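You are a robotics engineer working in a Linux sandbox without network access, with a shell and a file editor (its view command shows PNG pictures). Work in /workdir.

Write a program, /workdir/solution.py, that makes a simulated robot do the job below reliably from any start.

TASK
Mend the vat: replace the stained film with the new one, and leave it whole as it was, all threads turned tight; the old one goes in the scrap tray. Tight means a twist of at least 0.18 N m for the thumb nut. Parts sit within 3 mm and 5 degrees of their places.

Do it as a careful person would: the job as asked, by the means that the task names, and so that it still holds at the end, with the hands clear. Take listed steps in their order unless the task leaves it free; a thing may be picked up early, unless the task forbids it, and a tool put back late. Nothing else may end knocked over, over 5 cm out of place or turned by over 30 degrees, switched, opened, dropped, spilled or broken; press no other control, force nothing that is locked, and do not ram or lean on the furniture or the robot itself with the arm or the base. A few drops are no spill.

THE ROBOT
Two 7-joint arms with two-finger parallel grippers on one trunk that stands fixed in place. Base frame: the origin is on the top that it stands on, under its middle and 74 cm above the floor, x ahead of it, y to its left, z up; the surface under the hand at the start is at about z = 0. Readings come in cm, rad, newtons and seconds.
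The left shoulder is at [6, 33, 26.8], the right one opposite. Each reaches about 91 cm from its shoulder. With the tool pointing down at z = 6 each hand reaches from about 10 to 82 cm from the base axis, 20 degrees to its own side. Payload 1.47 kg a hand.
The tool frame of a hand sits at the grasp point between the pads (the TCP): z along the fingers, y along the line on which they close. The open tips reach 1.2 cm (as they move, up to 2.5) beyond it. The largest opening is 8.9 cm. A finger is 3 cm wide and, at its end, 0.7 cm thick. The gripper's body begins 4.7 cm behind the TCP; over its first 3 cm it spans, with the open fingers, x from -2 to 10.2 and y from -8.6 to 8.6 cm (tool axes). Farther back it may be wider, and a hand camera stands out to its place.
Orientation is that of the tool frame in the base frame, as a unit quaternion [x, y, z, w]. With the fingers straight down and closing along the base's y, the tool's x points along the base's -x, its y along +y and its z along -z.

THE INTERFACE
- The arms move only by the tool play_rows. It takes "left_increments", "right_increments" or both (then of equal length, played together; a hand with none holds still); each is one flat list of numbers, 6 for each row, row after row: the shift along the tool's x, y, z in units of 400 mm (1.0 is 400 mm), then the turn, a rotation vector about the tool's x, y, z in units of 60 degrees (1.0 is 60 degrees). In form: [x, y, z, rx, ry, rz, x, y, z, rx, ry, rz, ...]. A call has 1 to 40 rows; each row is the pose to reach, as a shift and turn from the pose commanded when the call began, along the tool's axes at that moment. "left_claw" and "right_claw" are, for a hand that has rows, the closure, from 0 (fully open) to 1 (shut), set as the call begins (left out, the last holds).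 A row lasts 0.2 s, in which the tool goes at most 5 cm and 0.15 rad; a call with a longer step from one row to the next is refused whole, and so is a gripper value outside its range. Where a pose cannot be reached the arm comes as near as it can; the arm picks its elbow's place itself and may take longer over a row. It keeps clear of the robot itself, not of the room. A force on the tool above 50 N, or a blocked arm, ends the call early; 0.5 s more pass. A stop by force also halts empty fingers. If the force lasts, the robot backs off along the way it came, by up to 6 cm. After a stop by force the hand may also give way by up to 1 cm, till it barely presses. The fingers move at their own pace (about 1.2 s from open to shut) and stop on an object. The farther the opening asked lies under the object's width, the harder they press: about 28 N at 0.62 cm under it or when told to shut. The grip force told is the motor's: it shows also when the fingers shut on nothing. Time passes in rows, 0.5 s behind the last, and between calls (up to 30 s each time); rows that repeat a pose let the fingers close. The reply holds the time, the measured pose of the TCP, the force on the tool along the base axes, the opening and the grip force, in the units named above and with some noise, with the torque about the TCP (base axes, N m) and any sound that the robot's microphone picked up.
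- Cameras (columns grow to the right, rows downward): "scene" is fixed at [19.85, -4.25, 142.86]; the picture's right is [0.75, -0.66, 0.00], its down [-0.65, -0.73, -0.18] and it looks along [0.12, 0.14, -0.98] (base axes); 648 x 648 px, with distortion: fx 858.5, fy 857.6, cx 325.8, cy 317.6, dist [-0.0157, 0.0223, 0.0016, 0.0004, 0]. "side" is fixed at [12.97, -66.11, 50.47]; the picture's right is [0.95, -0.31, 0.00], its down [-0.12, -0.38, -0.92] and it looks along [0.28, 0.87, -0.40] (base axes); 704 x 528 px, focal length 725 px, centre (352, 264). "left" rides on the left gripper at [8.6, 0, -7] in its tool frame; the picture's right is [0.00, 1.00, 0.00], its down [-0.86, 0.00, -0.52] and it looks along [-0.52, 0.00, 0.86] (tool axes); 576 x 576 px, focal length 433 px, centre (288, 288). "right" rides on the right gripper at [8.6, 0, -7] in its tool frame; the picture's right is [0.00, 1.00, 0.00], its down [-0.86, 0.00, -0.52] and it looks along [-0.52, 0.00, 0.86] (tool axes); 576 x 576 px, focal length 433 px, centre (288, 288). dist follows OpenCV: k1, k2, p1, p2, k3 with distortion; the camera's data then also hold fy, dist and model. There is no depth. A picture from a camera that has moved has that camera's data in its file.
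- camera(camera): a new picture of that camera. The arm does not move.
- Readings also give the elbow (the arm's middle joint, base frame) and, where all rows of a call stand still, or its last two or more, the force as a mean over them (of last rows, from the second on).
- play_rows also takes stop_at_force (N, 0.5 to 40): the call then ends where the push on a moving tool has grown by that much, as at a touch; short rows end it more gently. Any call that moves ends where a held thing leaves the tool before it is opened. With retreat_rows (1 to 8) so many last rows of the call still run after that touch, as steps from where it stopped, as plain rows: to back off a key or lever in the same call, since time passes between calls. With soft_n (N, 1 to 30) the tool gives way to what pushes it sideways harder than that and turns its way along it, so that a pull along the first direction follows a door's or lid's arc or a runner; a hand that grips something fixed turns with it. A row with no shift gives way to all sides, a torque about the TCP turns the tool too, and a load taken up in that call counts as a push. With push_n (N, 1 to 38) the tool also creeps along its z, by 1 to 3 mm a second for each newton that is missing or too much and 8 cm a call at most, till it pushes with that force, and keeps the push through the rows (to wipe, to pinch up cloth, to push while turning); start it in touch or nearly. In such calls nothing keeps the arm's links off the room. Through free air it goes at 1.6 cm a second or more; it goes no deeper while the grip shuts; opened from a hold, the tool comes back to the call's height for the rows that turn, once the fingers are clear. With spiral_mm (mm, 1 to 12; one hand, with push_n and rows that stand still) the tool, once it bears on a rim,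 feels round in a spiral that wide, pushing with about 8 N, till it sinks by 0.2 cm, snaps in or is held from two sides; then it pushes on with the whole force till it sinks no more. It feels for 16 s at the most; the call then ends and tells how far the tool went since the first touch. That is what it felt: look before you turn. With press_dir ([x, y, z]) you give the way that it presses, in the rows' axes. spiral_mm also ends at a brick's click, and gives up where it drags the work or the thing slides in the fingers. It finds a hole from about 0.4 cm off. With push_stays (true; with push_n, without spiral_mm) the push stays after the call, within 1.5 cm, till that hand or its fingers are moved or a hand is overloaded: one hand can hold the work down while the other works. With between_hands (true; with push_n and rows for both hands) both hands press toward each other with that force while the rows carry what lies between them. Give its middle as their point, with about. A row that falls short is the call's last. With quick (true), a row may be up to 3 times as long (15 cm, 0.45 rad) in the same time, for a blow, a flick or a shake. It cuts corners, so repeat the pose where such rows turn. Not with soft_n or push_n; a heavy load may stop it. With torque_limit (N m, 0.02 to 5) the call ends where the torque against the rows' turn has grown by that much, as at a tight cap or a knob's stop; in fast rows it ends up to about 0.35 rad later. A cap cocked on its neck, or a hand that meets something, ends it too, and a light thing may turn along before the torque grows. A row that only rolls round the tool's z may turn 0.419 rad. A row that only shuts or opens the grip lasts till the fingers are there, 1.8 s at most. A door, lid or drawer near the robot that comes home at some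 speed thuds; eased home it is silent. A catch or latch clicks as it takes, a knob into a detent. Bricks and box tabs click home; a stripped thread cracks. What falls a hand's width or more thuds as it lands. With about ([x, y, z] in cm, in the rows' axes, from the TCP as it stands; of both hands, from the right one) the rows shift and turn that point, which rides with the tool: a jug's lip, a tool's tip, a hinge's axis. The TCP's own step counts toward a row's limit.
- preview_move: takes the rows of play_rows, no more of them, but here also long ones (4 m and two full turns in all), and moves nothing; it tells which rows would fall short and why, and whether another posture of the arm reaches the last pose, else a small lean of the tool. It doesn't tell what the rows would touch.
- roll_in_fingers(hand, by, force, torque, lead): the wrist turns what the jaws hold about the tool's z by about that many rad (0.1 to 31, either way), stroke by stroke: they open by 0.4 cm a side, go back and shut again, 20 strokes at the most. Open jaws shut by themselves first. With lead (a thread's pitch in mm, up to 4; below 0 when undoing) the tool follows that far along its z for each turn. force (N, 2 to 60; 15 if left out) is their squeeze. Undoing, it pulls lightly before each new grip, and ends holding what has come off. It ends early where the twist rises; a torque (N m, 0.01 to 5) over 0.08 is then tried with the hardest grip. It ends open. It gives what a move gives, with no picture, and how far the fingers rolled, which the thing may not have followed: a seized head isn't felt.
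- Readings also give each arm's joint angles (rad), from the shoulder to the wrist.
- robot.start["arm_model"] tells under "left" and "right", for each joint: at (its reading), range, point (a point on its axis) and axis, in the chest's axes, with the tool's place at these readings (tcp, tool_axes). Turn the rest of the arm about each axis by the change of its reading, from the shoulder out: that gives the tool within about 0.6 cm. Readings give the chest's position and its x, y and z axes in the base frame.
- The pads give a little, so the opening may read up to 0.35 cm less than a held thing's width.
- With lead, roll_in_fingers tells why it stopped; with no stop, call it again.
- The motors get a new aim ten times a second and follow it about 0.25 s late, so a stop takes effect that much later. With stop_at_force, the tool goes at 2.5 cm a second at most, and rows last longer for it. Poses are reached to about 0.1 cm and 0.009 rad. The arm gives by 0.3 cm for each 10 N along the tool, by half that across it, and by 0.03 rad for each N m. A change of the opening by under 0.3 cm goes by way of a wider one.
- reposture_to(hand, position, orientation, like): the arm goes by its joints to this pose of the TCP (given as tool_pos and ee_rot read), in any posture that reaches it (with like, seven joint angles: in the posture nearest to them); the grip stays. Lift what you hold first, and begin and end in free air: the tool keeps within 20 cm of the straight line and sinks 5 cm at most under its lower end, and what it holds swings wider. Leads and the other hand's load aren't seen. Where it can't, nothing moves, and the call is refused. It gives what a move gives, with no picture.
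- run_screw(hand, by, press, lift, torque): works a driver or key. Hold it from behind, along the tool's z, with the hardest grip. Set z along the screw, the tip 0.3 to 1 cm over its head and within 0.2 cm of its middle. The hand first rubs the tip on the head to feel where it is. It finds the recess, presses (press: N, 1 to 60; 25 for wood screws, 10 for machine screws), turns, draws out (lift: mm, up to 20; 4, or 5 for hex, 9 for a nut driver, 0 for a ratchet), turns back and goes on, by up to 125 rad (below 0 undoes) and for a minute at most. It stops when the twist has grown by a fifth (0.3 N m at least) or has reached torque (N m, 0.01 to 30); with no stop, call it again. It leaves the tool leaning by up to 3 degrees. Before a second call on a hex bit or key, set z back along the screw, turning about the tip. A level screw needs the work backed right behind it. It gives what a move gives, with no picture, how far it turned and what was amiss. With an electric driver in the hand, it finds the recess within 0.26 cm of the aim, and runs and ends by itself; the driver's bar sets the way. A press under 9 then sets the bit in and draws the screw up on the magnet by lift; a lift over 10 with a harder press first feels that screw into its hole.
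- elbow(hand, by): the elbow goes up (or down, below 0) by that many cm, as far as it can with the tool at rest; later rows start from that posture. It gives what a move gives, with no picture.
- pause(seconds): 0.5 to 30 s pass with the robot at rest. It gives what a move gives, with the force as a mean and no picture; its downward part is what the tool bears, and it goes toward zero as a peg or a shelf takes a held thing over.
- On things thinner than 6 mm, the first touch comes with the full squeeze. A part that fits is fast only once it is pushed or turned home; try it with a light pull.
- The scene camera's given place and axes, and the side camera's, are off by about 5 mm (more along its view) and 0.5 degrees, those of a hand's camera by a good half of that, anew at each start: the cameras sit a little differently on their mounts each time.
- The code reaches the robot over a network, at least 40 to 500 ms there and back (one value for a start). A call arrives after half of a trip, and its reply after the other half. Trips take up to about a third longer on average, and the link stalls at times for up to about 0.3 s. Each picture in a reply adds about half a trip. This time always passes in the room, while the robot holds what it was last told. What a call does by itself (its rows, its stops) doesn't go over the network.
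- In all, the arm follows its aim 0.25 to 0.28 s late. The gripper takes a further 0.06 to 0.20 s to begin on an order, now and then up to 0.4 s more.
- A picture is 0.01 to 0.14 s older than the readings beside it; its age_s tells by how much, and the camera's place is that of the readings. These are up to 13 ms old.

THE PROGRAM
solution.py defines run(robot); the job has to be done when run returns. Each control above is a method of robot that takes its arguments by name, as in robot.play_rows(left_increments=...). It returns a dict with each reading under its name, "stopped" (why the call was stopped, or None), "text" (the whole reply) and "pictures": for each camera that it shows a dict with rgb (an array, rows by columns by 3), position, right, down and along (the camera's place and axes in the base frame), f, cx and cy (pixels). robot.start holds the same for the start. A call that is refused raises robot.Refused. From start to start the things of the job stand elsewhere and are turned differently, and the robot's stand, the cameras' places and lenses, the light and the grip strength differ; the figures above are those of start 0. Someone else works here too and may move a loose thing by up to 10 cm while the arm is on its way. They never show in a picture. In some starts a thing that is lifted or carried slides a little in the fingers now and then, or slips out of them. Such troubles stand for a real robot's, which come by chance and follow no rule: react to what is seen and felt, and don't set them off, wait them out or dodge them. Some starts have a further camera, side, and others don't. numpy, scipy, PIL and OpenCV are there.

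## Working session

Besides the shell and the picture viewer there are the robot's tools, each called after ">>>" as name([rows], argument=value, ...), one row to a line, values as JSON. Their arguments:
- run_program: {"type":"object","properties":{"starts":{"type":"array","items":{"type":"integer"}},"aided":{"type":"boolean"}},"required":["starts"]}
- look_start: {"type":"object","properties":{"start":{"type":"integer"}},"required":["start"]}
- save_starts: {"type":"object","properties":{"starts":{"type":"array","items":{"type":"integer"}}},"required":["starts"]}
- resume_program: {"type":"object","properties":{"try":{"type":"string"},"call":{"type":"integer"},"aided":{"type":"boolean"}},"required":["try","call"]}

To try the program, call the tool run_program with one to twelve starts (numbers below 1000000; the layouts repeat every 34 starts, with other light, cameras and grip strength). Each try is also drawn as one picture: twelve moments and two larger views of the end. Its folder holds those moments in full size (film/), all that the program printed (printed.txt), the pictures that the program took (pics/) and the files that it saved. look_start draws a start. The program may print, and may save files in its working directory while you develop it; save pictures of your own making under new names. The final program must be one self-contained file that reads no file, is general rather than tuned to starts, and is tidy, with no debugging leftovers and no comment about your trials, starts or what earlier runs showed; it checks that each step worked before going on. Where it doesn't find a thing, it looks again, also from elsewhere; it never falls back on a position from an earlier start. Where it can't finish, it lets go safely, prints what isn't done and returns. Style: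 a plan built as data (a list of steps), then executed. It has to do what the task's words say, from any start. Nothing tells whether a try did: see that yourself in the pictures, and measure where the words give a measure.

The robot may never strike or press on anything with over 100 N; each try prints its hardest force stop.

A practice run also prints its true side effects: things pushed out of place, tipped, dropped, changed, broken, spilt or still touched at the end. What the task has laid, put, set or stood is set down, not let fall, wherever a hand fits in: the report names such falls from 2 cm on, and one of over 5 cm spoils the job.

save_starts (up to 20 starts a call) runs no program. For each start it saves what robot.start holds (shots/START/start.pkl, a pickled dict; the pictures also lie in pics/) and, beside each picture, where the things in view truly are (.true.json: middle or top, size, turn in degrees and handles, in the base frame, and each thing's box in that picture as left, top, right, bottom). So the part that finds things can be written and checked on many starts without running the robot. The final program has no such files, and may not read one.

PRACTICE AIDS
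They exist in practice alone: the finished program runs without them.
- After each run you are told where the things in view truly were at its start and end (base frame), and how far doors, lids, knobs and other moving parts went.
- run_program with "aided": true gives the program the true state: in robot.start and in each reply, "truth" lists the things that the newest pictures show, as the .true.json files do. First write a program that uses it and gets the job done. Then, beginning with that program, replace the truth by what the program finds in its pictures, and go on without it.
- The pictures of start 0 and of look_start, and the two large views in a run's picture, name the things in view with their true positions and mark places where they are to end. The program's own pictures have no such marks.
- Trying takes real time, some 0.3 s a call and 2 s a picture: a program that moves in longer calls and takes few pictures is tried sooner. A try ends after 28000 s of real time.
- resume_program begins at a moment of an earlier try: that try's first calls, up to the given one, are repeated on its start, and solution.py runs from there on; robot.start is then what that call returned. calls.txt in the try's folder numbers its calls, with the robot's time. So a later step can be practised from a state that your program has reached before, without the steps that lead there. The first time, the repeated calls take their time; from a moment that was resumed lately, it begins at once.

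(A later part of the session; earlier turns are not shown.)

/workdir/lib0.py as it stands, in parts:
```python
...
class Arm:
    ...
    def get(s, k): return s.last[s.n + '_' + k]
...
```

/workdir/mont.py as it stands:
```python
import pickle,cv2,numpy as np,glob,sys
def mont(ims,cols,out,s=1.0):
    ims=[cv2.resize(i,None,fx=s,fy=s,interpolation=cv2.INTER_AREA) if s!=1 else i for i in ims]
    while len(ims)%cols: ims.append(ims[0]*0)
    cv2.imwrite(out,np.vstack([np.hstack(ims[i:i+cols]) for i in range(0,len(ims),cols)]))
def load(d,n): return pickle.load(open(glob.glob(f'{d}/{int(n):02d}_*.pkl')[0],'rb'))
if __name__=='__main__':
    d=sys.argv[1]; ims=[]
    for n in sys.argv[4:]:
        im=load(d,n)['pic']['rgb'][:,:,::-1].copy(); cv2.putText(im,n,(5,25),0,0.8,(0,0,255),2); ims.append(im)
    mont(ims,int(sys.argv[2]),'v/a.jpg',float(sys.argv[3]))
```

View /workdir/v/a.jpg

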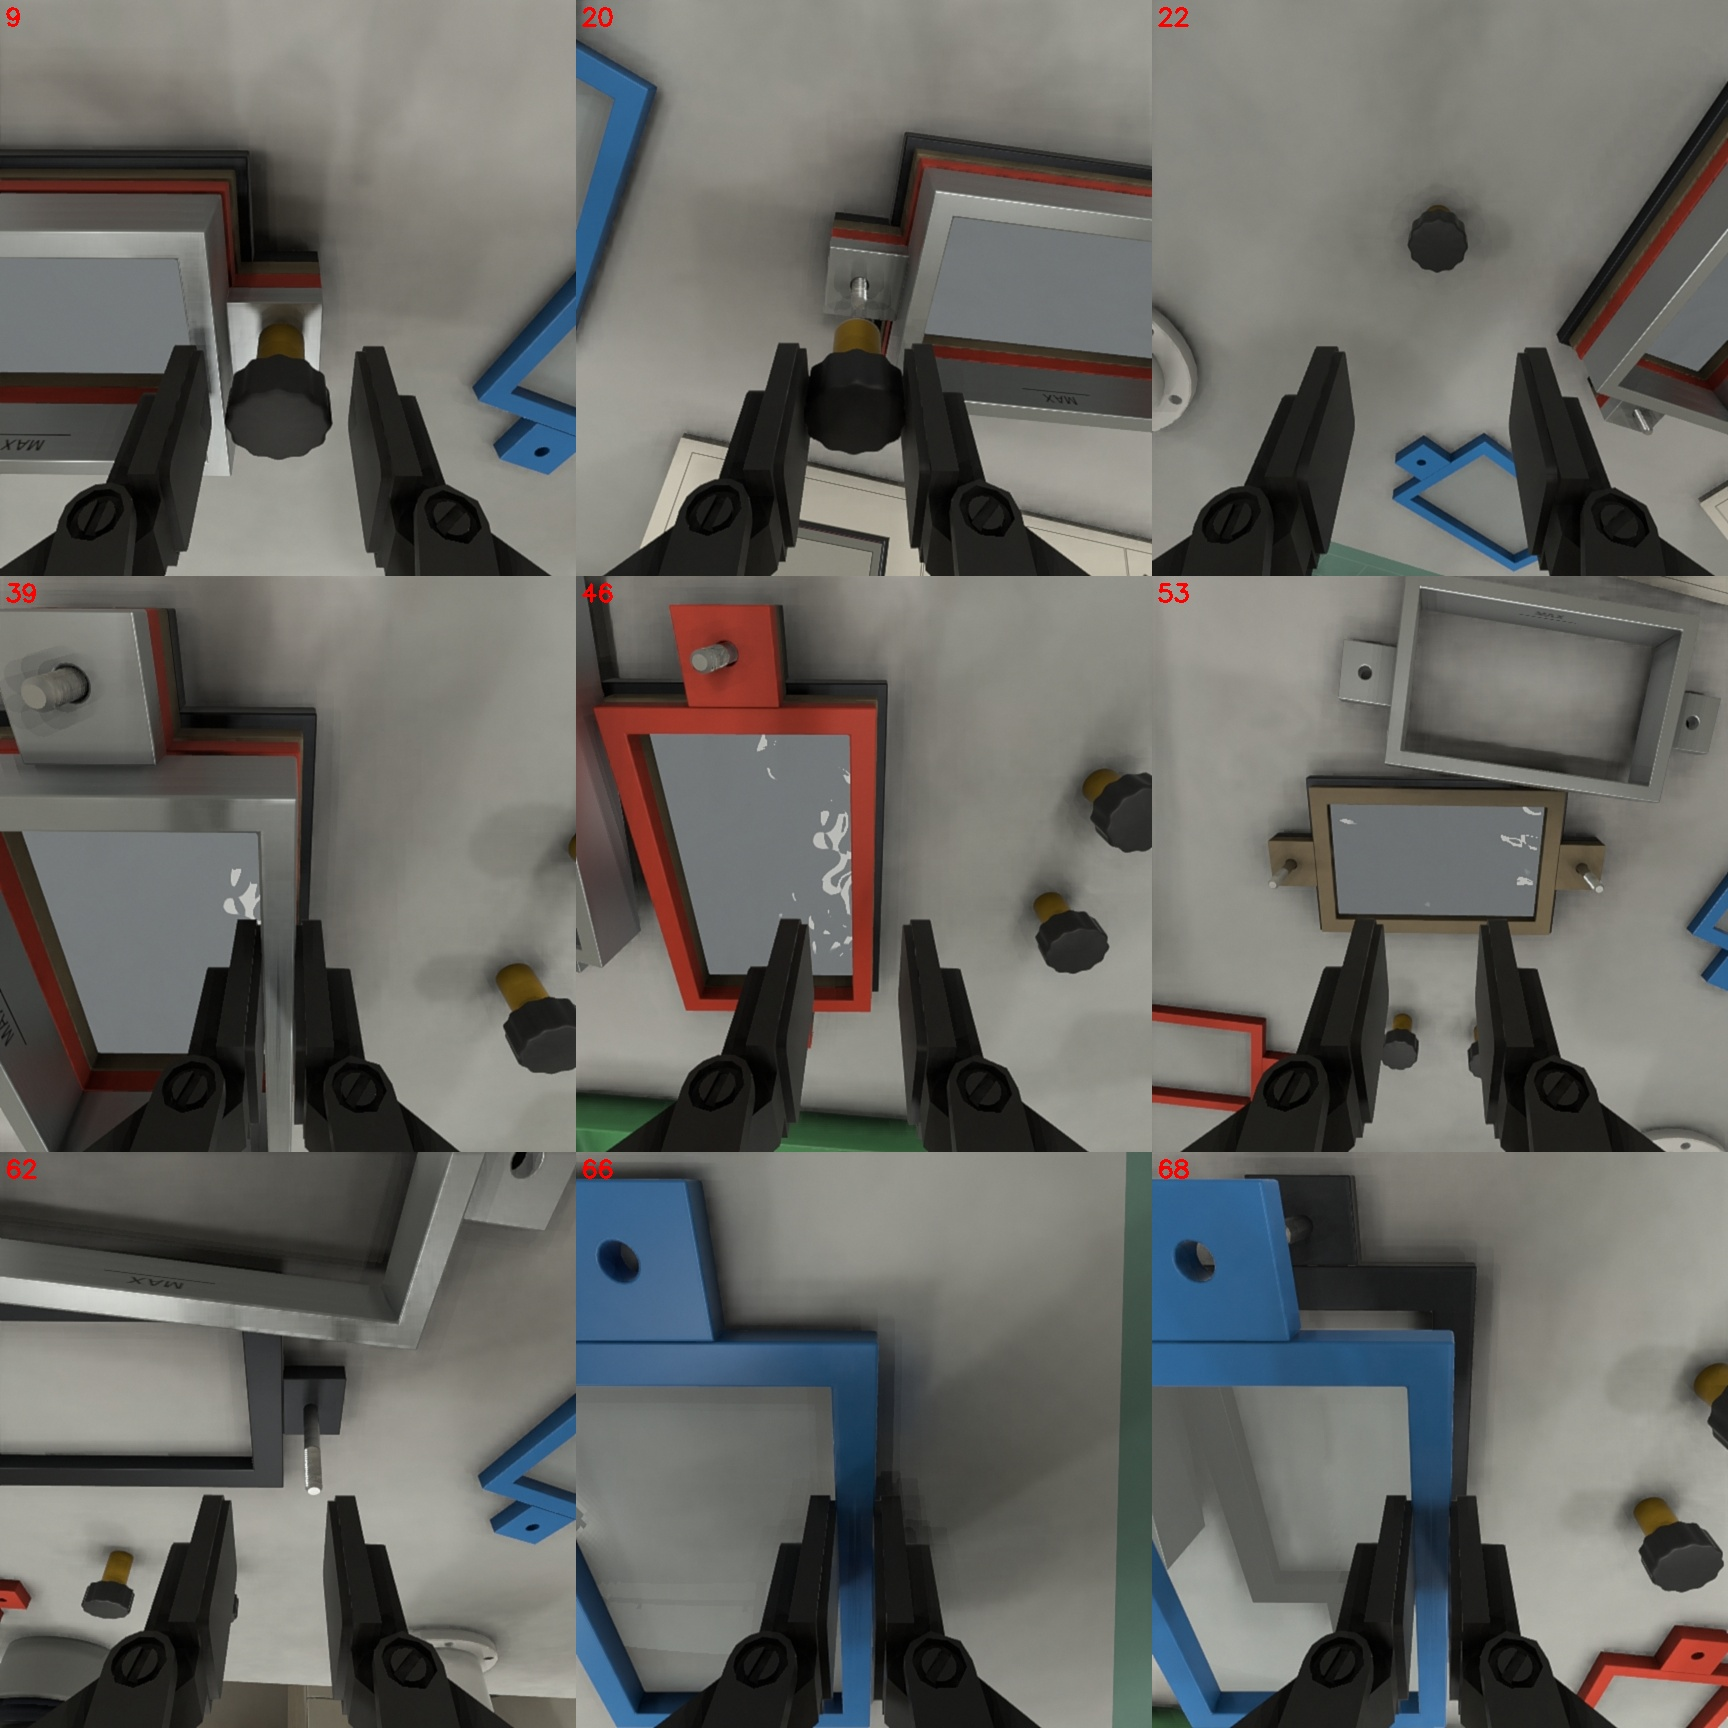

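```bash
cd /workdir; grep -A8 'snap 32' v/p.txt | grep -v ^snap | cut -c1-150; mkdir -p src; cat > src/a_head.py <<'E'
"""Mend the resin vat: swap the stained film for the new one and screw the vat together again.

Lengths are in cm, angles in rad, forces in N and torques in N m, all in the base frame
unless a name says otherwise. Poses are 4 x 4 matrices.
"""
import itertools
from collections import namedtuple

import cv2
import numpy as np
from scipy.spatial.transform import Rotation


# ---------------------------------------------------------------- poses

UP = np.array([0.0, 0.0, 1.0])


def pose(position=(0, 0, 0), turn=(0, 0, 0)):
    """The pose with this position and this rotation vector."""
    T = np.eye(4)
    T[:3, :3] = Rotation.from_rotvec(turn).as_matrix()
    T[:3, 3] = position
    return T


def flat(x, y, z, yaw):
    return pose((x, y, z), (0, 0, yaw))


def inverse(T):
    return np.linalg.inv(T)


def apply(T, points):
    return np.asarray(points, float) @ T[:3, :3].T + T[:3, 3]


def shifted(T, shift):
    return pose(shift) @ T


def raised(T, dz):
    return shifted(T, (0, 0, dz))


def at_height(T, z):
    return raised(T, z - T[2, 3])


def turn_of(T):
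    return Rotation.from_matrix(T[:3, :3]).as_rotvec()


def yaw_of(T):
    return float(np.arctan2(T[1, 0], T[0, 0]))


def tilt_of(T):
    return float(np.arccos(np.clip(T[2, 2], -1, 1)))


def levelled(T):
    return flat(*T[:3, 3], yaw_of(T))


def wrap(angle, period=2 * np.pi):
    return (angle + period / 2) % period - period / 2


def heading(angle):
    return np.array([np.cos(angle), np.sin(angle), 0.0])


def bearing(vector):
    return float(np.arctan2(vector[1], vector[0]))


def pointing_down(position, side, pitch=0.0):
    """A tool pose with the fingers down and the hand camera toward the bearing `side`."""
    return flat(*position, side) @ pose(turn=(np.pi, 0, 0)) @ pose(turn=(0, pitch, 0))


E
cat > src/b_shapes.py <<'E'
# ---------------------------------------------------------------- the shapes of the things

STUD_X, STUD_RADIUS, STUD_TOP = 9.0, 0.3, 5.0
EAR_END, EAR_HALF, LAYER, HOLE_RADIUS = 10.3, 1.5, 0.9, 0.37
WINDOW = (6.5, 3.8)
SLEEVE_RADIUS, KNOB_RADIUS, KNOB_FOOT, NUT_HEIGHT = 0.7, 1.3, 2.3, 3.5
NUT_SEAT, THREAD_PITCH = 3.6, 0.1
TRAY_HALF, TRAY_HEIGHT, TRAY_FLOOR = (13.0, 7.5), 2.6, 0.4
HALF_TURN = flat(0, 0, 0, np.pi)


def box(low, high):
    low, high = np.minimum(low, high), np.maximum(low, high)
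    return np.concatenate([(low + high) / 2, (high - low) / 2])


def line(a, b, step=0.35, margin=0.2):
    """Points along a straight edge, each with the edge's direction."""
    a, b = np.array(a, float), np.array(b, float)
    length = np.linalg.norm(b - a)
    along = np.linspace(margin, length - margin, max(2, int(length / step)))
    direction = (b - a) / length
    return np.hstack([a + along[:, None] * direction, np.tile(direction, (len(along), 1))])


def circle(x, z, radius, count):
    a = np.linspace(0, 2 * np.pi, count, endpoint=False)
    zero = 0 * a
    return np.column_stack([x + radius * np.cos(a), radius * np.sin(a), z + zero, -np.sin(a), np.cos(a), zero])


def rectangle(hx, hy, z, margin=0.2):
    corners = [(hx, hy, z), (-hx, hy, z), (-hx, -hy, z), (hx, -hy, z)]
    return np.vstack([line(corners[i - 1], corners[i], margin=margin) for i in range(4)])


class Shape:
    """Edges to look for, boxes that hide what lies behind them, and points that show the colour."""

    def __init__(self, colour, edges, boxes, skin, half, height, posts=()):
        self.colour, self.half, self.height, self.posts = colour, np.array(half), height, posts
        self.edges, self.boxes, self.skin = np.vstack(edges), np.array(boxes), np.array(skin)

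    def outline(self, eye):
        """The edges, with the flanks of the round parts as they show from the point `eye`."""
        flanks = []
        for x, radius, low, high in self.posts:
            toward = eye[:2] - (x, 0)
            spread = np.arccos(min(1.0, radius / max(np.linalg.norm(toward), 1e-6)))
            for sign in (1, -1):
                foot = (x, 0, 0) + radius * heading(bearing(toward) + sign * spread)
                flanks.append(line(foot + low * UP, foot + high * UP, 0.12, 0.1))
        return np.vstack([self.edges] + flanks)


def frame_shape(colour, bar, height=LAYER, studs=False):
    """A rectangular frame with an ear at each end; its origin is under its middle."""
    ix, iy = WINDOW
    ox, oy = ix + bar, iy + bar
    edges, boxes, posts = [], [], []
    for z in (0.0, height):
        edges += [rectangle(ox, oy, z), rectangle(ix, iy, z)]
    for sx in (1, -1):
        boxes += [box((sx * ix, -oy, 0), (sx * ox, oy, height)), box((-ox, sx * iy, 0), (ox, sx * oy, height)),
                  box((sx * ix, -EAR_HALF, 0), (sx * EAR_END, EAR_HALF, LAYER))]
        for z in (0.0, LAYER):
            edges.append(line((sx * EAR_END, -EAR_HALF, z), (sx * EAR_END, EAR_HALF, z)))
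            edges += [line((sx * ox, y, z), (sx * EAR_END, y, z)) for y in (EAR_HALF, -EAR_HALF)]
        edges += [line((sx * ox, y, 0), (sx * ox, y, height)) for y in (oy, -oy)]
        if studs:
            edges.append(circle(sx * STUD_X, STUD_TOP, STUD_RADIUS - 0.03, 12))
            posts.append((sx * STUD_X, STUD_RADIUS, LAYER, STUD_TOP))
        else:
            edges.append(circle(sx * STUD_X, LAYER, HOLE_RADIUS, 14))
    skin = rectangle(ox - bar / 2, oy - bar / 2, height)[::2, :3]
    if studs:
        skin = np.vstack([rectangle(ox - 0.2, oy - 0.2, height)[::2, :3], rectangle(ox, oy, height / 2)[::2, :3]])
    shape = Shape(colour, edges, boxes, skin, (EAR_END, oy), height, posts)
    shape.bar = bar
    return shape


def octagon(radius, low, high):
    """Three boxes that fill most of an upright cylinder."""
    return [box((-a * radius, -b * radius, low), (a * radius, b * radius, high))
            for a, b in ((0.92, 0.38), (0.7, 0.7), (0.38, 0.92))]


def nut_shape():
    """A brass sleeve under a black knob; its origin is the mouth of the sleeve."""
    edges = [circle(0, 0, SLEEVE_RADIUS, 36), circle(0, KNOB_FOOT, KNOB_RADIUS, 48),
             circle(0, NUT_HEIGHT, KNOB_RADIUS, 48)]
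    boxes = octagon(SLEEVE_RADIUS, 0, KNOB_FOOT) + octagon(KNOB_RADIUS, KNOB_FOOT, NUT_HEIGHT)
    skin = np.vstack([circle(0, NUT_HEIGHT, r, 12)[:, :3] for r in (0.4, 0.9)])
    posts = [(0, SLEEVE_RADIUS, 0, KNOB_FOOT), (0, KNOB_RADIUS, KNOB_FOOT, NUT_HEIGHT)]
    return Shape("black", edges, boxes, skin, (KNOB_RADIUS, KNOB_RADIUS), NUT_HEIGHT, posts)


def tray_shape():
    hx, hy = TRAY_HALF
    skin = np.vstack([rectangle(hx * k, hy * k, TRAY_FLOOR)[::3, :3] for k in (0.4, 0.8)])
    return Shape("green", [rectangle(hx, hy, TRAY_HEIGHT, 1.5)], [box((-hx, -hy, 0), (hx, hy, TRAY_FLOOR))],
                 skin, TRAY_HALF, TRAY_HEIGHT)


SHAPES = {
    "foot": frame_shape("black", 1.4, studs=True),
    "stained film": frame_shape("brown", 1.0),
    "new film": frame_shape("blue", 1.0),
    "seal": frame_shape("red", 0.9),
    "wall": frame_shape("grey", 0.8, height=2.6),
    "first nut": nut_shape(),
    "second nut": nut_shape(),
    "tray": tray_shape(),
}


def tip_reach(opening):
    """How far the finger tips lie beyond the TCP at this opening."""
    return float(np.interp(opening, [0, 1.8, 2.7, 4.0, 6.2, 8.9], [2.5, 2.54, 2.52, 2.42, 2.09, 1.25]))


def finger_boxes(opening):
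    """Boxes round the fingers and their knuckles, in the tool frame."""
    tip, inner = tip_reach(opening), opening / 2 - 0.06
    sections = [(1.3, 0.9, -0.1, 1.0), (1.65, 0.9, 1.0, 4.2), (1.4, 1.6, 1.2, 4.2), (1.9, 2.6, 3.3, 5.2),
                (1.9, 4.5, 4.6, 8.0)]
    return np.array([box((-wide, side * inner, tip - near), (wide, side * (inner + thick), tip - far))
                     for side in (1, -1) for wide, thick, near, far in sections])


E
cat > src/c_vision.py <<'E'
# ---------------------------------------------------------------- seeing

Fit = namedtuple("Fit", "pose matched seen coloured")


def colour_masks(rgb):
    """For each colour of the things, how well each pixel shows it, from 0 to 1."""
    image = cv2.GaussianBlur(rgb.astype(np.float32), (0, 0), 0.8)
    pixels = image[::4, ::4].reshape(-1, 3)
    plain = pixels[(np.ptp(pixels, axis=1) < 0.3 * pixels.max(axis=1)) & (pixels.min(axis=1) > 60)]
    table = np.median(plain if len(plain) > 200 else pixels, axis=0) + 1
    r, g, b = np.moveaxis(image / table, 2, 0)
    level = np.maximum(np.maximum(r, g), b)
    scale = level + 0.08

    def ramp(value, low, high):
        return np.clip((value - low) / (high - low), 0, 1)

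    chroma = (level - np.minimum(np.minimum(r, g), b)) / scale
    warm = ramp(g / (r + 1e-3), 0.5, 0.62) * ramp((g - b) / scale, 0.04, 0.1) * ramp((r - g) / scale, 0.02, 0.06)
    return {
        "blue": ramp((b - r) / scale, 0.15, 0.3) * ramp((b - g) / scale, 0.06, 0.14),
        "red": ramp((r - np.maximum(g, b)) / scale, 0.25, 0.42),
        "green": ramp((g - np.maximum(r, b)) / scale, 0.08, 0.18),
        "brown": warm * ramp(chroma, 0.12, 0.2),
        "brass": warm * ramp((g - b) / scale, 0.25, 0.4),
        "black": ramp(-level, -0.62, -0.48) * ramp(-chroma, -0.32, -0.2),
        "grey": ramp(level, 0.35, 0.5) * ramp(-chroma, -0.22, -0.14),
    }


class View:
    """One picture, with the pose of its camera and, for a hand camera, of the fingers."""

    def __init__(self, picture, mount=None, tool=None, opening=None):
        self.rgb = np.asarray(picture["rgb"])[:, :, :3]
        self.image = cv2.GaussianBlur(self.rgb.astype(np.float32), (0, 0), 0.7)
        axes = np.column_stack([picture[key] for key in ("right", "down", "along")])
        self.given = pose(picture["position"], Rotation.from_matrix(axes).as_rotvec())
        self.camera = self.given if mount is None else self.given @ mount
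        self.focal = np.array([picture["f"], picture.get("fy", picture["f"])], float)
        self.centre = np.array([picture["cx"], picture["cy"]], float) - 0.5
        self.dist = np.array(picture.get("dist", np.zeros(5)), float)
        self.tool = tool
        self.fingers = [] if tool is None else [(tool, finger_boxes(opening))]
        self.colours = colour_masks(self.rgb)

    @property
    def eye(self):
        return self.camera[:3, 3]

    def project(self, points):
        """Pixels of these points; those behind the camera or far beside it go far out of the picture."""
        local = apply(inverse(self.camera), points)
        xy = local[..., :2] / np.maximum(local[..., 2:], 1e-3)
        x, y = np.moveaxis(np.clip(xy, -1.5, 1.5), -1, 0)
        k1, k2, p1, p2, k3 = self.dist
        r2 = x * x + y * y
        gain = 1 + r2 * (k1 + r2 * (k2 + r2 * k3))
        bent = np.stack([x * gain + 2 * p1 * x * y + p2 * (r2 + 2 * x * x),
                         y * gain + p1 * (r2 + 2 * y * y) + 2 * p2 * x * y], axis=-1)
        return np.where(((r2 < 2) & (local[..., 2] > 1))[..., None], bent * self.focal + self.centre, -1e4)

    def inside(self, pixels, border=4):
        size = np.array(self.rgb.shape[1::-1])
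        return np.all((pixels > border) & (pixels < size - 1 - border), axis=-1)

    def visible(self, points, solids=()):
        """Which points lie in the picture and behind none of the solids, given as (pose, boxes)."""
        clear = self.inside(self.project(points))
        for T, boxes in itertools.chain(solids, self.fingers):
            back = inverse(T)
            eye = apply(back, self.eye)
            ray = apply(back, points[clear]) - eye
            ray = np.where(np.abs(ray) < 1e-9, 1e-9, ray)[:, None]
            middle, half = boxes[:, :3] - eye, boxes[:, 3:] - 0.02
            a, b = (middle - half) / ray, (middle + half) / ray
            enter, leave = np.minimum(a, b).max(axis=2), np.maximum(a, b).min(axis=2)
            clear[clear] = ~np.any((enter < leave) & (enter < 1) & (leave > 0), axis=1)
        return clear

    def sample(self, image, pixels):
        pixels = pixels.astype(np.float32)
        return cv2.remap(image, pixels[..., 0], pixels[..., 1], cv2.INTER_LINEAR)

    def share(self, colour, points, solids=()):
        """How much of the colour the visible ones among these points show, and how many these are."""
        points = points[self.visible(points, solids)]
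        if not len(points):
            return 0.0, 0
        return float(self.sample(self.colours[colour], self.project(points)[None]).mean()), len(points)

    def match_edges(self, shape, T, solids, reach):
        """For the visible edge points: the point, its normal in the picture, the distance in pixels
        to the nearest picture edge within reach, and the strength of that edge (0 where there is none)."""
        edges = shape.outline(apply(inverse(T), self.eye))
        points, directions = apply(T, edges[:, :3]), edges[:, 3:] @ T[:3, :3].T
        shown = self.visible(points, [(T, shape.boxes), *solids])
        points, directions = points[shown], directions[shown]
        if not len(points):
            return points, np.zeros((0, 2)), np.zeros(0), np.zeros(0)
        pixels = self.project(points)
        along = self.project(points + 0.01 * directions) - pixels
        along /= np.linalg.norm(along, axis=1, keepdims=True) + 1e-12
        normals = along[:, ::-1] * (1, -1)
        steps = np.arange(-reach - 1, reach + 1.01, 0.5)
        across = pixels[:, None] + steps[None, :, None] * normals[:, None]
        profile = sum(self.sample(self.image, across + k * along[:, None]) for k in (-1.5, 0, 1.5)) / 3
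        slope = np.linalg.norm(profile[:, 2:] - profile[:, :-2], axis=2)
        left, here, right = slope[:, :-2], slope[:, 1:-1], slope[:, 2:]
        steps = steps[2:-2]
        peaks = (here >= left) & (here > right) & (here > 4)
        appeal = peaks * np.minimum(here, 40) * np.exp(-0.5 * (steps / (0.6 * reach)) ** 2)
        rows, best = np.arange(len(points)), appeal.argmax(axis=1)
        left, here, right = left[rows, best], here[rows, best], right[rows, best]
        offsets = steps[best] + 0.25 * (left - right) / np.minimum(left - 2 * here + right, -1e-6)
        found = peaks[rows, best]
        return points, normals, np.where(found, offsets, 0), found * np.minimum(here / 25, 1)

    def edge_rows(self, shape, T, solids, reach):
        """Weighted least-squares rows that tie the thing's pose (columns 0 to 5) and the camera's
        mount (columns 6 to 11) to the picture's edges (column 12)."""
        points, normals, offsets, strength = self.match_edges(shape, T, solids, reach)
        local = apply(inverse(self.camera), points)
        pull = normals * self.focal / local[:, 2:]
        pull = np.column_stack([pull, -np.sum(pull * local[:, :2], axis=1) / local[:, 2]])
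        in_base = pull @ self.camera[:3, :3].T
        rows = np.hstack([in_base, np.cross(points - T[:3, 3], in_base), -pull, -np.cross(local, pull),
                          offsets[:, None]])
        weights = strength / (1 + (offsets / (0.3 * reach)) ** 2)
        return rows * np.sqrt(weights)[:, None]


LYING = np.array([3, 3, 1e-3, 1e-4, 1e-4, 0.3])
LOOSE = np.array([3, 3, 1.0, 0.15, 0.15, 0.3])
MOUNT_SPREAD = np.array([0.3, 0.3, 0.4, 0.006, 0.006, 0.006])
REACHES = (10, 8, 6, 4, 3, 2, 2, 2)


def nudged(T, step):
    """The pose shifted by step[:3] and turned about its own origin by step[3:]."""
    return pose(T[:3, 3] + step[:3], step[3:]) @ pose(-T[:3, 3]) @ T


def step_between(A, B):
    """The step that nudges pose A to pose B."""
    return np.concatenate([B[:3, 3] - A[:3, 3], turn_of(B @ inverse(A))])


def judge(views, shape, T, solids):
    """The share of the visible edges that the pictures show, their number, and the share of the colour."""
    matches = [view.match_edges(shape, T, solids, 2) for view in views]
    good = np.concatenate([(strength > 0) & (np.abs(offsets) < 1.2) for _, _, offsets, strength in matches])
    skins = [view.share(shape.colour, apply(T, shape.skin), [(T, shape.boxes), *solids]) for view in views]
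    coloured = sum(share * count for share, count in skins) / max(1, sum(count for _, count in skins))
    return Fit(T, float(good.mean()) if len(good) else 0.0, len(good), coloured)


def fit_shape(views, shape, guess, solids=(), spread=LYING, reaches=REACHES, axes=np.eye(3)):
    """The pose near the guess at which the shape's edges lie on those of the pictures.
    `spread` tells how far each shift and turn, along `axes`, may be expected to be from the guess."""
    T = guess
    prior = np.kron(np.eye(2), axes.T) / np.asarray(spread)[:, None]
    for reach in reaches:
        rows = np.vstack([view.edge_rows(shape, T, solids, reach) for view in views])
        A = np.vstack([rows[:, :6], prior])
        b = np.concatenate([rows[:, 12], -prior @ step_between(guess, T)])
        T = nudged(T, np.linalg.lstsq(A, b, rcond=None)[0])
    return judge(views, shape, T, solids)


def fit_mount(views, parts):
    """How the hand camera sits on its mount, from its pictures of a pile of parts given as (shape, pose)."""
    mount, moved = np.zeros(6), np.eye(4)
    prior = np.diag(1 / np.concatenate([[3, 3, 0.1, 1e-3, 1e-3, 0.3], MOUNT_SPREAD]))
    for reach in REACHES + (2, 2):
        poses = [moved @ T for _, T in parts]
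        pivot = pose(poses[0][:3, 3])
        blocks = []
        for i, (shape, _) in enumerate(parts):
            solids = [(T, other.boxes) for j, ((other, _), T) in enumerate(zip(parts, poses)) if j != i]
            rows = np.vstack([view.edge_rows(shape, poses[i], solids, reach) for view in views])
            rows[:, 3:6] += np.cross(poses[i][:3, 3] - pivot[:3, 3], rows[:, :3])
            blocks.append(rows)
        rows = np.vstack(blocks)
        so_far = np.concatenate([step_between(parts[0][1], poses[0]), mount])
        step = np.linalg.lstsq(np.vstack([rows[:, :12], prior]), np.concatenate([rows[:, 12], -prior @ so_far]),
                               rcond=None)[0]
        moved = nudged(pivot, step[:6]) @ inverse(pivot) @ moved
        mount += step[6:]
        for view in views:
            view.camera = view.given @ pose(mount[:3], mount[3:])
    return pose(mount[:3], mount[3:]), moved


E
cat > dev.py <<'E'
import glob,pickle,sys,os
for f in sorted(glob.glob('/workdir/src/[a-z]_*.py')): exec(compile(open(f).read(),f,'exec'))
from mont import mont,load
np.set_printoptions(precision=3,suppress=True,linewidth=200)
def toolpose(p,q): return pose(p,Rotation.from_quat(q).as_rotvec())
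def vw(d,n,mount=None):
    o=load(d,n); v=View(o['pic'],mount,toolpose(o['p'],o['q']),o['op']); v.truth=o['truth']; return v
TN={'foot':'vat foot','seal':'seal frame','wall':'vat wall','new film':'new film','stained film':'stained film','tray':'scrap tray'}
def tpose(truth,name,k=0):
    t=[t for t in truth if t['name']==TN.get(name,'thumb nut') and 'centre' in t][k]
    return flat(t['centre'][0],t['centre'][1],t['foot_top_z'][0],np.radians(t['yaw']))
def desc(T): return '%.3f %.3f %.3f yaw %.2f tilt %.2f'%(*T[:3,3],np.degrees(yaw_of(T)),np.degrees(min(tilt_of(T),np.pi-tilt_of(T))))
def overlay(v,items,scale=1,crop=None):
    im=cv2.resize(v.rgb[:,:,::-1].copy(),None,fx=scale,fy=scale,interpolation=cv2.INTER_CUBIC)
    for shape,T,solids in items:
        p,n,o,s=v.match_edges(shape,T,solids,2)
        for q,oo,ss in zip(v.project(p),o,s):
            cv2.circle(im,tuple(np.round(((q+0.5)*scale-0.5)*16).astype(int)),12,(0,255,0) if ss>0 and abs(oo)<1.2 else (255,0,255),-1,cv2.LINE_AA,4)
    return im
E
cat > t1.py <<'E'
from dev import *
import time
D='runs/007_start32'
V=[vw(D,n) for n in range(1,7)]
for v in V+[vw(D,n) for n in (9,39,66)]:
    M=inverse(v.tool)@v.given; print(M[:3,3],turn_of(M))
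F=tpose(V[0].truth,'foot')
for names in (['wall'],['wall','foot'],['wall','foot','seal','stained film']):
  for sub in ([0,1,2,3,4,5],[0,2,3],[1,4,5]):
    V=[vw(D,n+1) for n in sub]
    Z={'wall':2.7,'foot':0,'seal':1.8,'stained film':.9}
    parts=[(SHAPES[n],raised(F,Z[n])) for n in names]+[(SHAPES['first nut'],F@pose((s*9,0,3.6))) for s in (1,-1)]
    t=time.time(); mount,moved=fit_mount(V,parts); print(names,sub,mount[:3,3],np.degrees(turn_of(mount)),desc(moved@F),round(time.time()-t,1))
V=[vw(D,n+1) for n in range(6)]
mount,moved=fit_mount(V,parts); pickle.dump(mount,open('v/m32.pkl','wb'))
parts=[(s,moved@T) for s,T in parts]
items=[(s,T,[(T2,s2.boxes) for s2,T2 in parts if T2 is not T]) for s,T in parts]
for v in V:
    print([ '%.2f'%judge([v],*it).matched for it in items], desc(fit_shape([v],items[0][0],items[0][1],items[0][2]).pose))
v=vw(D,9,mount)
a=overlay(V[1],items,2)[150:950,150:950]; b=overlay(v,items,2)[250:1050,0:800]
cv2.imwrite('v/a.jpg',np.hstack([a,b]))
E
python3 t1.py
```

```text
move [32.77  0.55 11.39] -> [32.8, 0.55, 8.91] F [-0.9, 0.3, -0.4] T [0.04, 0.0, 0.01] op 2.69 28.1 J7 -2.695 STOP t 181.1
move [32.8   0.55 10.41] -> [32.82, 0.49, 10.44] F [-0.2, -0.3, -0.3] T [-0.01, -0.03, -0.03] op 2.69 28.0 J7 -2.726 None t 181.9
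move [20.   -8.   10.44] -> [19.96, -8.09, 10.5] F [0.1, -0.6, 0.5] T [0.01, 0.03, 0.0] op 2.69 27.6 J7 -1.422 None t 185.1
move [20.  -8.   5.6] -> [20.03, -7.9, 5.64] F [0.1, 0.3, 0.1] T [-0.01, 0.01, -0.01] op 2.69 27.7 J7 -1.386 None t 186.1
move [20.  -8.   3.5] -> [20.08, -7.87, 4.72] F [-0.5, 0.0, 0.7] T [0.01, -0.01, -0.02] op 2.69 28.2 J7 -1.368 STOP t 188.3
move [20.08 -7.87  4.72] -> [20.09, -7.87, 4.72] F [-0.6, 0.1, 0.0] T [-0.01, -0.04, 0.0] op 4.46 0.0 J7 -1.368 None t 190.2
[ 8.616 -0.001 -7.006] [-0.426 -0.425  1.528]
[ 8.623 -0.028 -6.981] [-0.426 -0.426  1.527]
[ 8.653 -0.048 -7.018] [-0.425 -0.425  1.528]
[ 8.621 -0.018 -6.991] [-0.427 -0.426  1.529]
[ 8.608 -0.008 -6.952] [-0.426 -0.426  1.527]
[ 8.612  0.004 -7.031] [-0.426 -0.426  1.529]
[ 8.57   0.005 -6.994] [-0.425 -0.427  1.527]
[ 8.613  0.043 -7.001] [-0.426 -0.425  1.53 ]
[ 8.641  0.007 -7.006] [-0.425 -0.428  1.528]
['wall'] [0, 1, 2, 3, 4, 5] [ 0.242 -0.178  0.37 ] [ 0.101 -0.1   -0.223] 33.952 -8.305 -0.031 yaw -82.19 tilt 0.05 0.6
['wall'] [0, 2, 3] [ 0.236 -0.073  0.353] [ 0.323 -0.084 -0.05 ] 33.950 -8.308 -0.002 yaw -82.38 tilt 0.01 0.3
['wall'] [1, 4, 5] [ 0.218 -0.141  0.37 ] [ 0.19  -0.053 -0.31 ] 33.959 -8.311 -0.064 yaw -82.09 tilt 0.06 0.3
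['wall', 'foot'] [0, 1, 2, 3, 4, 5] [ 0.243 -0.063  0.359] [ 0.331 -0.09  -0.118] 33.957 -8.313 0.013 yaw -82.30 tilt 0.03 0.9
['wall', 'foot'] [0, 2, 3] [0.255 0.066 0.395] [ 0.663 -0.122 -0.079] 33.953 -8.308 -0.022 yaw -82.35 tilt 0.01 0.5
['wall', 'foot'] [1, 4, 5] [ 0.206 -0.04   0.366] [ 0.379 -0.015 -0.199] 33.964 -8.320 -0.034 yaw -82.19 tilt 0.06 0.5
['wall', 'foot', 'seal', 'stained film'] [0, 1, 2, 3, 4, 5] [ 0.241 -0.077  0.334] [ 0.301 -0.095 -0.119] 33.956 -8.309 0.041 yaw -82.30 tilt 0.02 1.6
['wall', 'foot', 'seal', 'stained film'] [0, 2, 3] [0.258 0.066 0.368] [ 0.648 -0.135 -0.041] 33.955 -8.307 0.013 yaw -82.39 tilt 0.02 0.8
['wall', 'foot', 'seal', 'stained film'] [1, 4, 5] [ 0.219 -0.017  0.306] [ 0.398 -0.055 -0.237] 33.961 -8.310 0.010 yaw -82.18 tilt 0.05 0.8
['0.86', '0.58', '0.85', '0.81', '0.81', '0.83'] 33.943 -8.312 2.741 yaw -82.32 tilt 0.02
['0.83', '0.64', '0.64', '0.65', '0.67', '0.85'] 33.959 -8.301 2.741 yaw -82.34 tilt 0.02
['0.72', '0.51', '0.77', '0.77', '0.63', '0.58'] 33.948 -8.318 2.741 yaw -82.30 tilt 0.02
['0.87', '0.62', '0.97', '0.81', '0.87', '0.87'] 33.952 -8.303 2.741 yaw -82.32 tilt 0.02
['0.80', '0.75', '0.81', '0.83', '0.76', '0.75'] 33.963 -8.339 2.741 yaw -82.33 tilt 0.02
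['0.89', '0.69', '0.62', '0.81', '0.80', '0.74'] 33.952 -8.308 2.741 yaw -82.28 tilt 0.02
```

View /workdir/v/a.jpg

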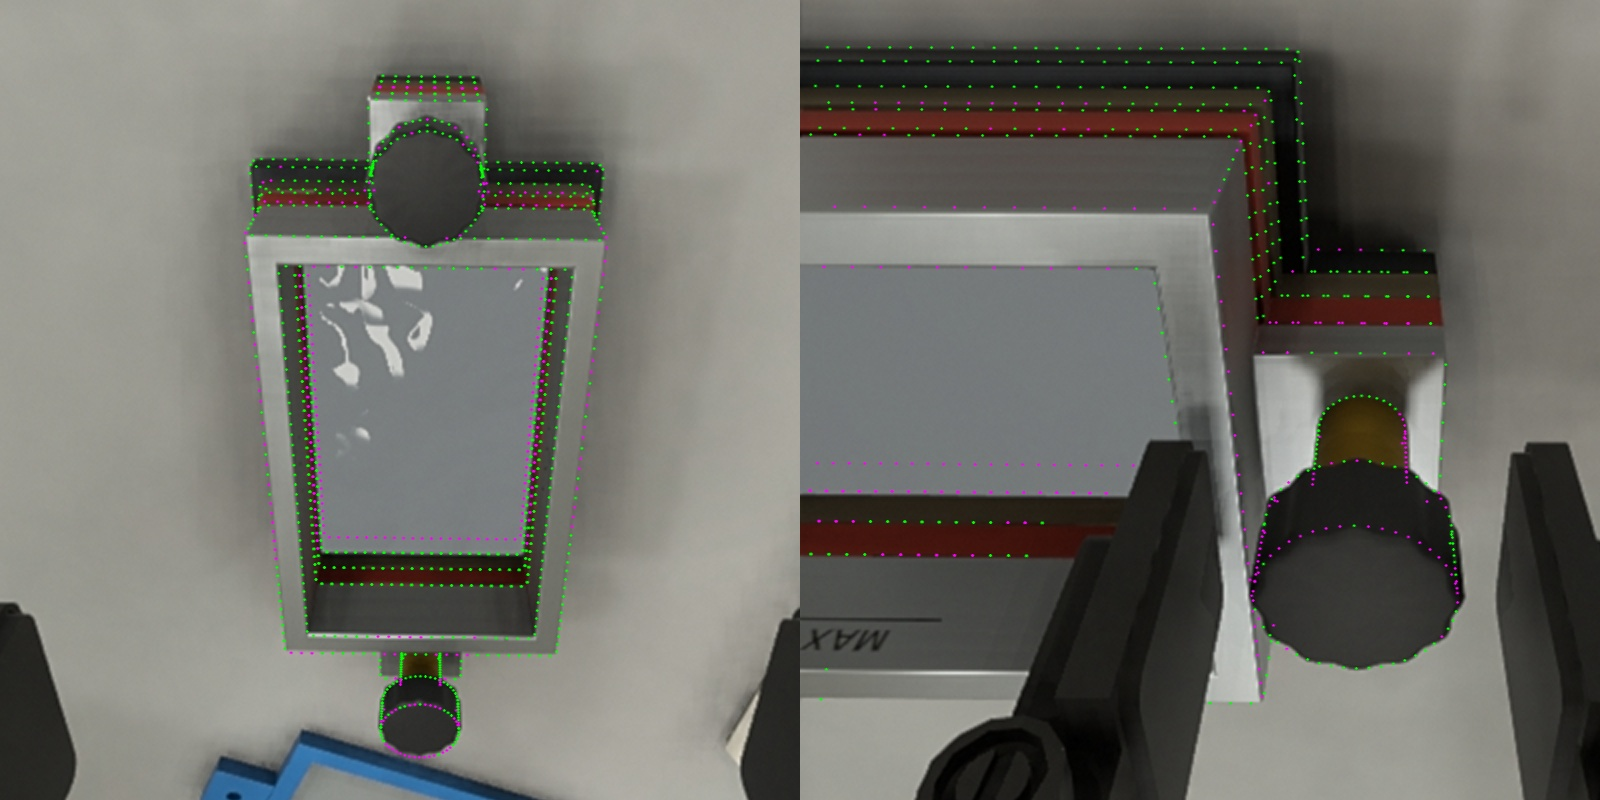

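```bash
cd /workdir; cat > t2.py <<'E'
from dev import *
D='runs/007_start32'
for n in (9,10,70,71): 
    v=vw(D,n); print(n,v.given[:3,3],v.tool[:3,3],load(D,n)['pic']['age_s'])
mount=pickle.load(open('v/m32.pkl','rb'))
old=SHAPES['stained film']; old.boxes=np.vstack([old.boxes,box((-6.5,-3.8,0),(6.5,3.8,0.1))])
# groups of views with one static pose per part
G=[('wall',[1,2,3,4,5,6,7,8,9],0),('seal',[44,45,46],1),('stained film',[52,53,54],2),('foot',[60,61,62,63],3),('new film',[64,65],4),('seal',[50,51],5),('stained film',[58,59],6)]
def params(name,P):
    sh=SHAPES[name]; ox,oy=6.5+sh.bar,3.8+sh.bar; x,y,z=P.T; e=lambda a,b:np.abs(np.abs(a)-b)<1e-3
    Z=np.zeros_like(x); sx,sy=np.sign(x),np.sign(y)
    ear=np.abs(x)>ox+.01; rr=np.hypot(np.abs(x)-9,y); hole=ear&(rr<.5)
    rad=np.c_[(np.abs(x)-9)*sx,y,Z]/np.maximum(rr,1e-6)[:,None]
    return dict(ox=np.c_[sx*e(x,ox),Z,Z],oy=np.c_[Z,sy*e(y,oy),Z],ix=np.c_[sx*e(x,6.5)*(np.abs(y)<3.8),Z,Z],iy=np.c_[Z,sy*e(y,3.8)*(np.abs(x)<6.5),Z],
      top=np.c_[Z,Z,1.*e(z,sh.height)*~ear],bot=np.c_[Z,Z,1.*e(z,0)],earend=np.c_[sx*e(x,10.3),Z,Z],earh=np.c_[Z,sy*e(y,1.5)*ear,Z],eartop=np.c_[Z,Z,1.*ear*e(z,.9)],hr=rad*hole[:,None],hx=np.c_[sx*hole,Z,Z],studz=np.c_[Z,Z,1.*e(z,5)])
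views={n:vw(D,n,mount) for g in G for n in g[1]}
poses=[];sol=[]
for name,ns,k in G:
    tr=views[ns[0]].truth; T=tpose(tr,name); T=at_height(T,round(T[2,3],1))
    s=[]
    for o in ('wall','seal','stained film','foot'):
        if o!=name:
            try: s.append((tpose(tr,o),SHAPES[o].boxes))
            except IndexError: pass
    s+=[(tpose(tr,'nut',i),SHAPES['first nut'].boxes) for i in range(len([t for t in tr if t['name']=='thumb nut']))]
    f=fit_shape([views[n] for n in ns],SHAPES[name],T,s); poses.append(f.pose); sol.append(s); print(name,desc(f.pose),f[1:])
    print('     ',[desc(fit_shape([views[n]],SHAPES[name],T,s).pose)[:-10] for n in ns[:5]])
keys=list(params('wall',np.zeros((1,3))).keys()); K=len(keys)
names=['wall','seal','stained film','foot','new film']
A=[]
for (name,ns,k),T,s in zip(G,poses,sol):
    for n in ns:
        v=views[n]; rows=v.edge_rows(SHAPES[name],T,s,3); P=apply(inverse(T),v.match_edges(SHAPES[name],T,s,3)[0])
        pr=params(name,P); R=np.zeros((len(rows),3*len(G)+6+K*5+1))
        R[:,3*k:3*k+3]=rows[:,[0,1,5]]; o=3*len(G); R[:,o:o+6]=rows[:,6:12]; R[:,-1]=rows[:,12]
        for j,key in enumerate(keys): R[:,o+6+K*names.index(name)+j]=np.sum(rows[:,:3]*(pr[key]@T[:3,:3].T),1)
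        A.append(R)
A=np.vstack(A); N=A.shape[1]-1
pri=np.eye(N)*0.01; pri[o+6:,o+6:]=np.eye(K*5)*10
x=np.linalg.lstsq(np.vstack([A[:,:-1],pri]),np.r_[A[:,-1],np.zeros(N)],rcond=None)[0]
print('mount',mount[:3,3]+x[o:o+3],np.degrees(turn_of(mount)+x[o+3:o+6]))
print(keys)
for i,n in enumerate(names): print(n.ljust(13),x[o+6+K*i:o+6+K*(i+1)])
E
python3 t2.py
```

```text
9 [ 43.86 -16.14  15.11] [ 35.35 -17.24   8.13] 0.089
10 [ 43.85 -16.13  15.1 ] [ 35.34 -17.24   8.12] 0.081
70 [ 31.32 -23.04  19.51] [ 30.16 -14.49  12.48] 0.079
71 [ 31.33 -23.03  19.51] [ 30.16 -14.49  12.48] 0.079
wall 33.955 -8.316 2.700 yaw -82.35 tilt 0.00 (0.8316770186335404, 3220, 1.0)
      ['33.961 -8.312 2.700 yaw -82.33', '33.964 -8.307 2.700 yaw -82.35', '33.953 -8.328 2.700 yaw -82.29', '33.936 -8.302 2.700 yaw -82.31', '33.958 -8.324 2.700 yaw -82.32']
seal 33.682 -8.402 1.800 yaw -82.34 tilt 0.00 (0.8563025210084033, 1190, 1.0)
      ['33.666 -8.360 1.800 yaw -82.34', '33.718 -8.397 1.800 yaw -82.37', '33.670 -8.414 1.800 yaw -82.29']
stained film 33.715 -8.409 0.899 yaw -82.46 tilt 0.00 (0.9009174311926605, 1090, 1.0)
      ['33.723 -8.357 0.900 yaw -82.34', '33.752 -8.384 0.900 yaw -82.40', '33.705 -8.452 0.900 yaw -82.45']
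foot 33.732 -8.393 -0.000 yaw -82.25 tilt 0.00 (0.7835269271383316, 1894, 0.9187368829388264)
      ['33.709 -8.335 0.000 yaw -82.16', '33.757 -8.392 0.000 yaw -82.24', '33.793 -8.399 -0.000 yaw -82.53', '33.708 -8.376 0.000 yaw -82.33']
new film 36.960 -33.059 0.000 yaw -15.69 tilt 0.00 (0.8297297297297297, 740, 1.0)
      ['36.944 -33.043 0.000 yaw -15.74', '36.964 -33.064 0.000 yaw -15.67']
seal 14.093 9.994 0.000 yaw -90.33 tilt 0.00 (0.958904109589041, 876, 1.0)
      ['14.095 9.968 0.000 yaw -90.30', '14.086 10.031 0.000 yaw -90.40']
stained film 34.599 19.623 0.400 yaw -0.51 tilt 0.00 (0.9448094612352168, 761, 1.0)
      ['34.612 19.638 0.400 yaw -0.48', '34.582 19.567 0.400 yaw -0.46']
mount [ 0.196 -0.142  0.416] [ 0.154 -0.    -0.243]
['ox', 'oy', 'ix', 'iy', 'top', 'bot', 'earend', 'earh', 'eartop', 'hr', 'hx', 'studz']
wall          [-0.036 -0.039  0.016  0.02  -0.043 -0.038 -0.039 -0.022 -0.013  0.     0.    -0.   ]
seal          [-0.023 -0.007  0.005  0.001 -0.037  0.058 -0.016 -0.011 -0.036 -0.008 -0.004 -0.   ]
stained film  [-0.015 -0.007  0.011 -0.002 -0.062  0.034 -0.005 -0.01  -0.049 -0.011  0.014 -0.   ]
foot          [-0.013 -0.016  0.012 -0.002 -0.046  0.048 -0.018 -0.009 -0.023 -0.024 -0.01  -0.044]
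new film      [-0.013 -0.007  0.014  0.018 -0.046  0.043 -0.002 -0.012 -0.033 -0.004 -0.001 -0.   ]
```

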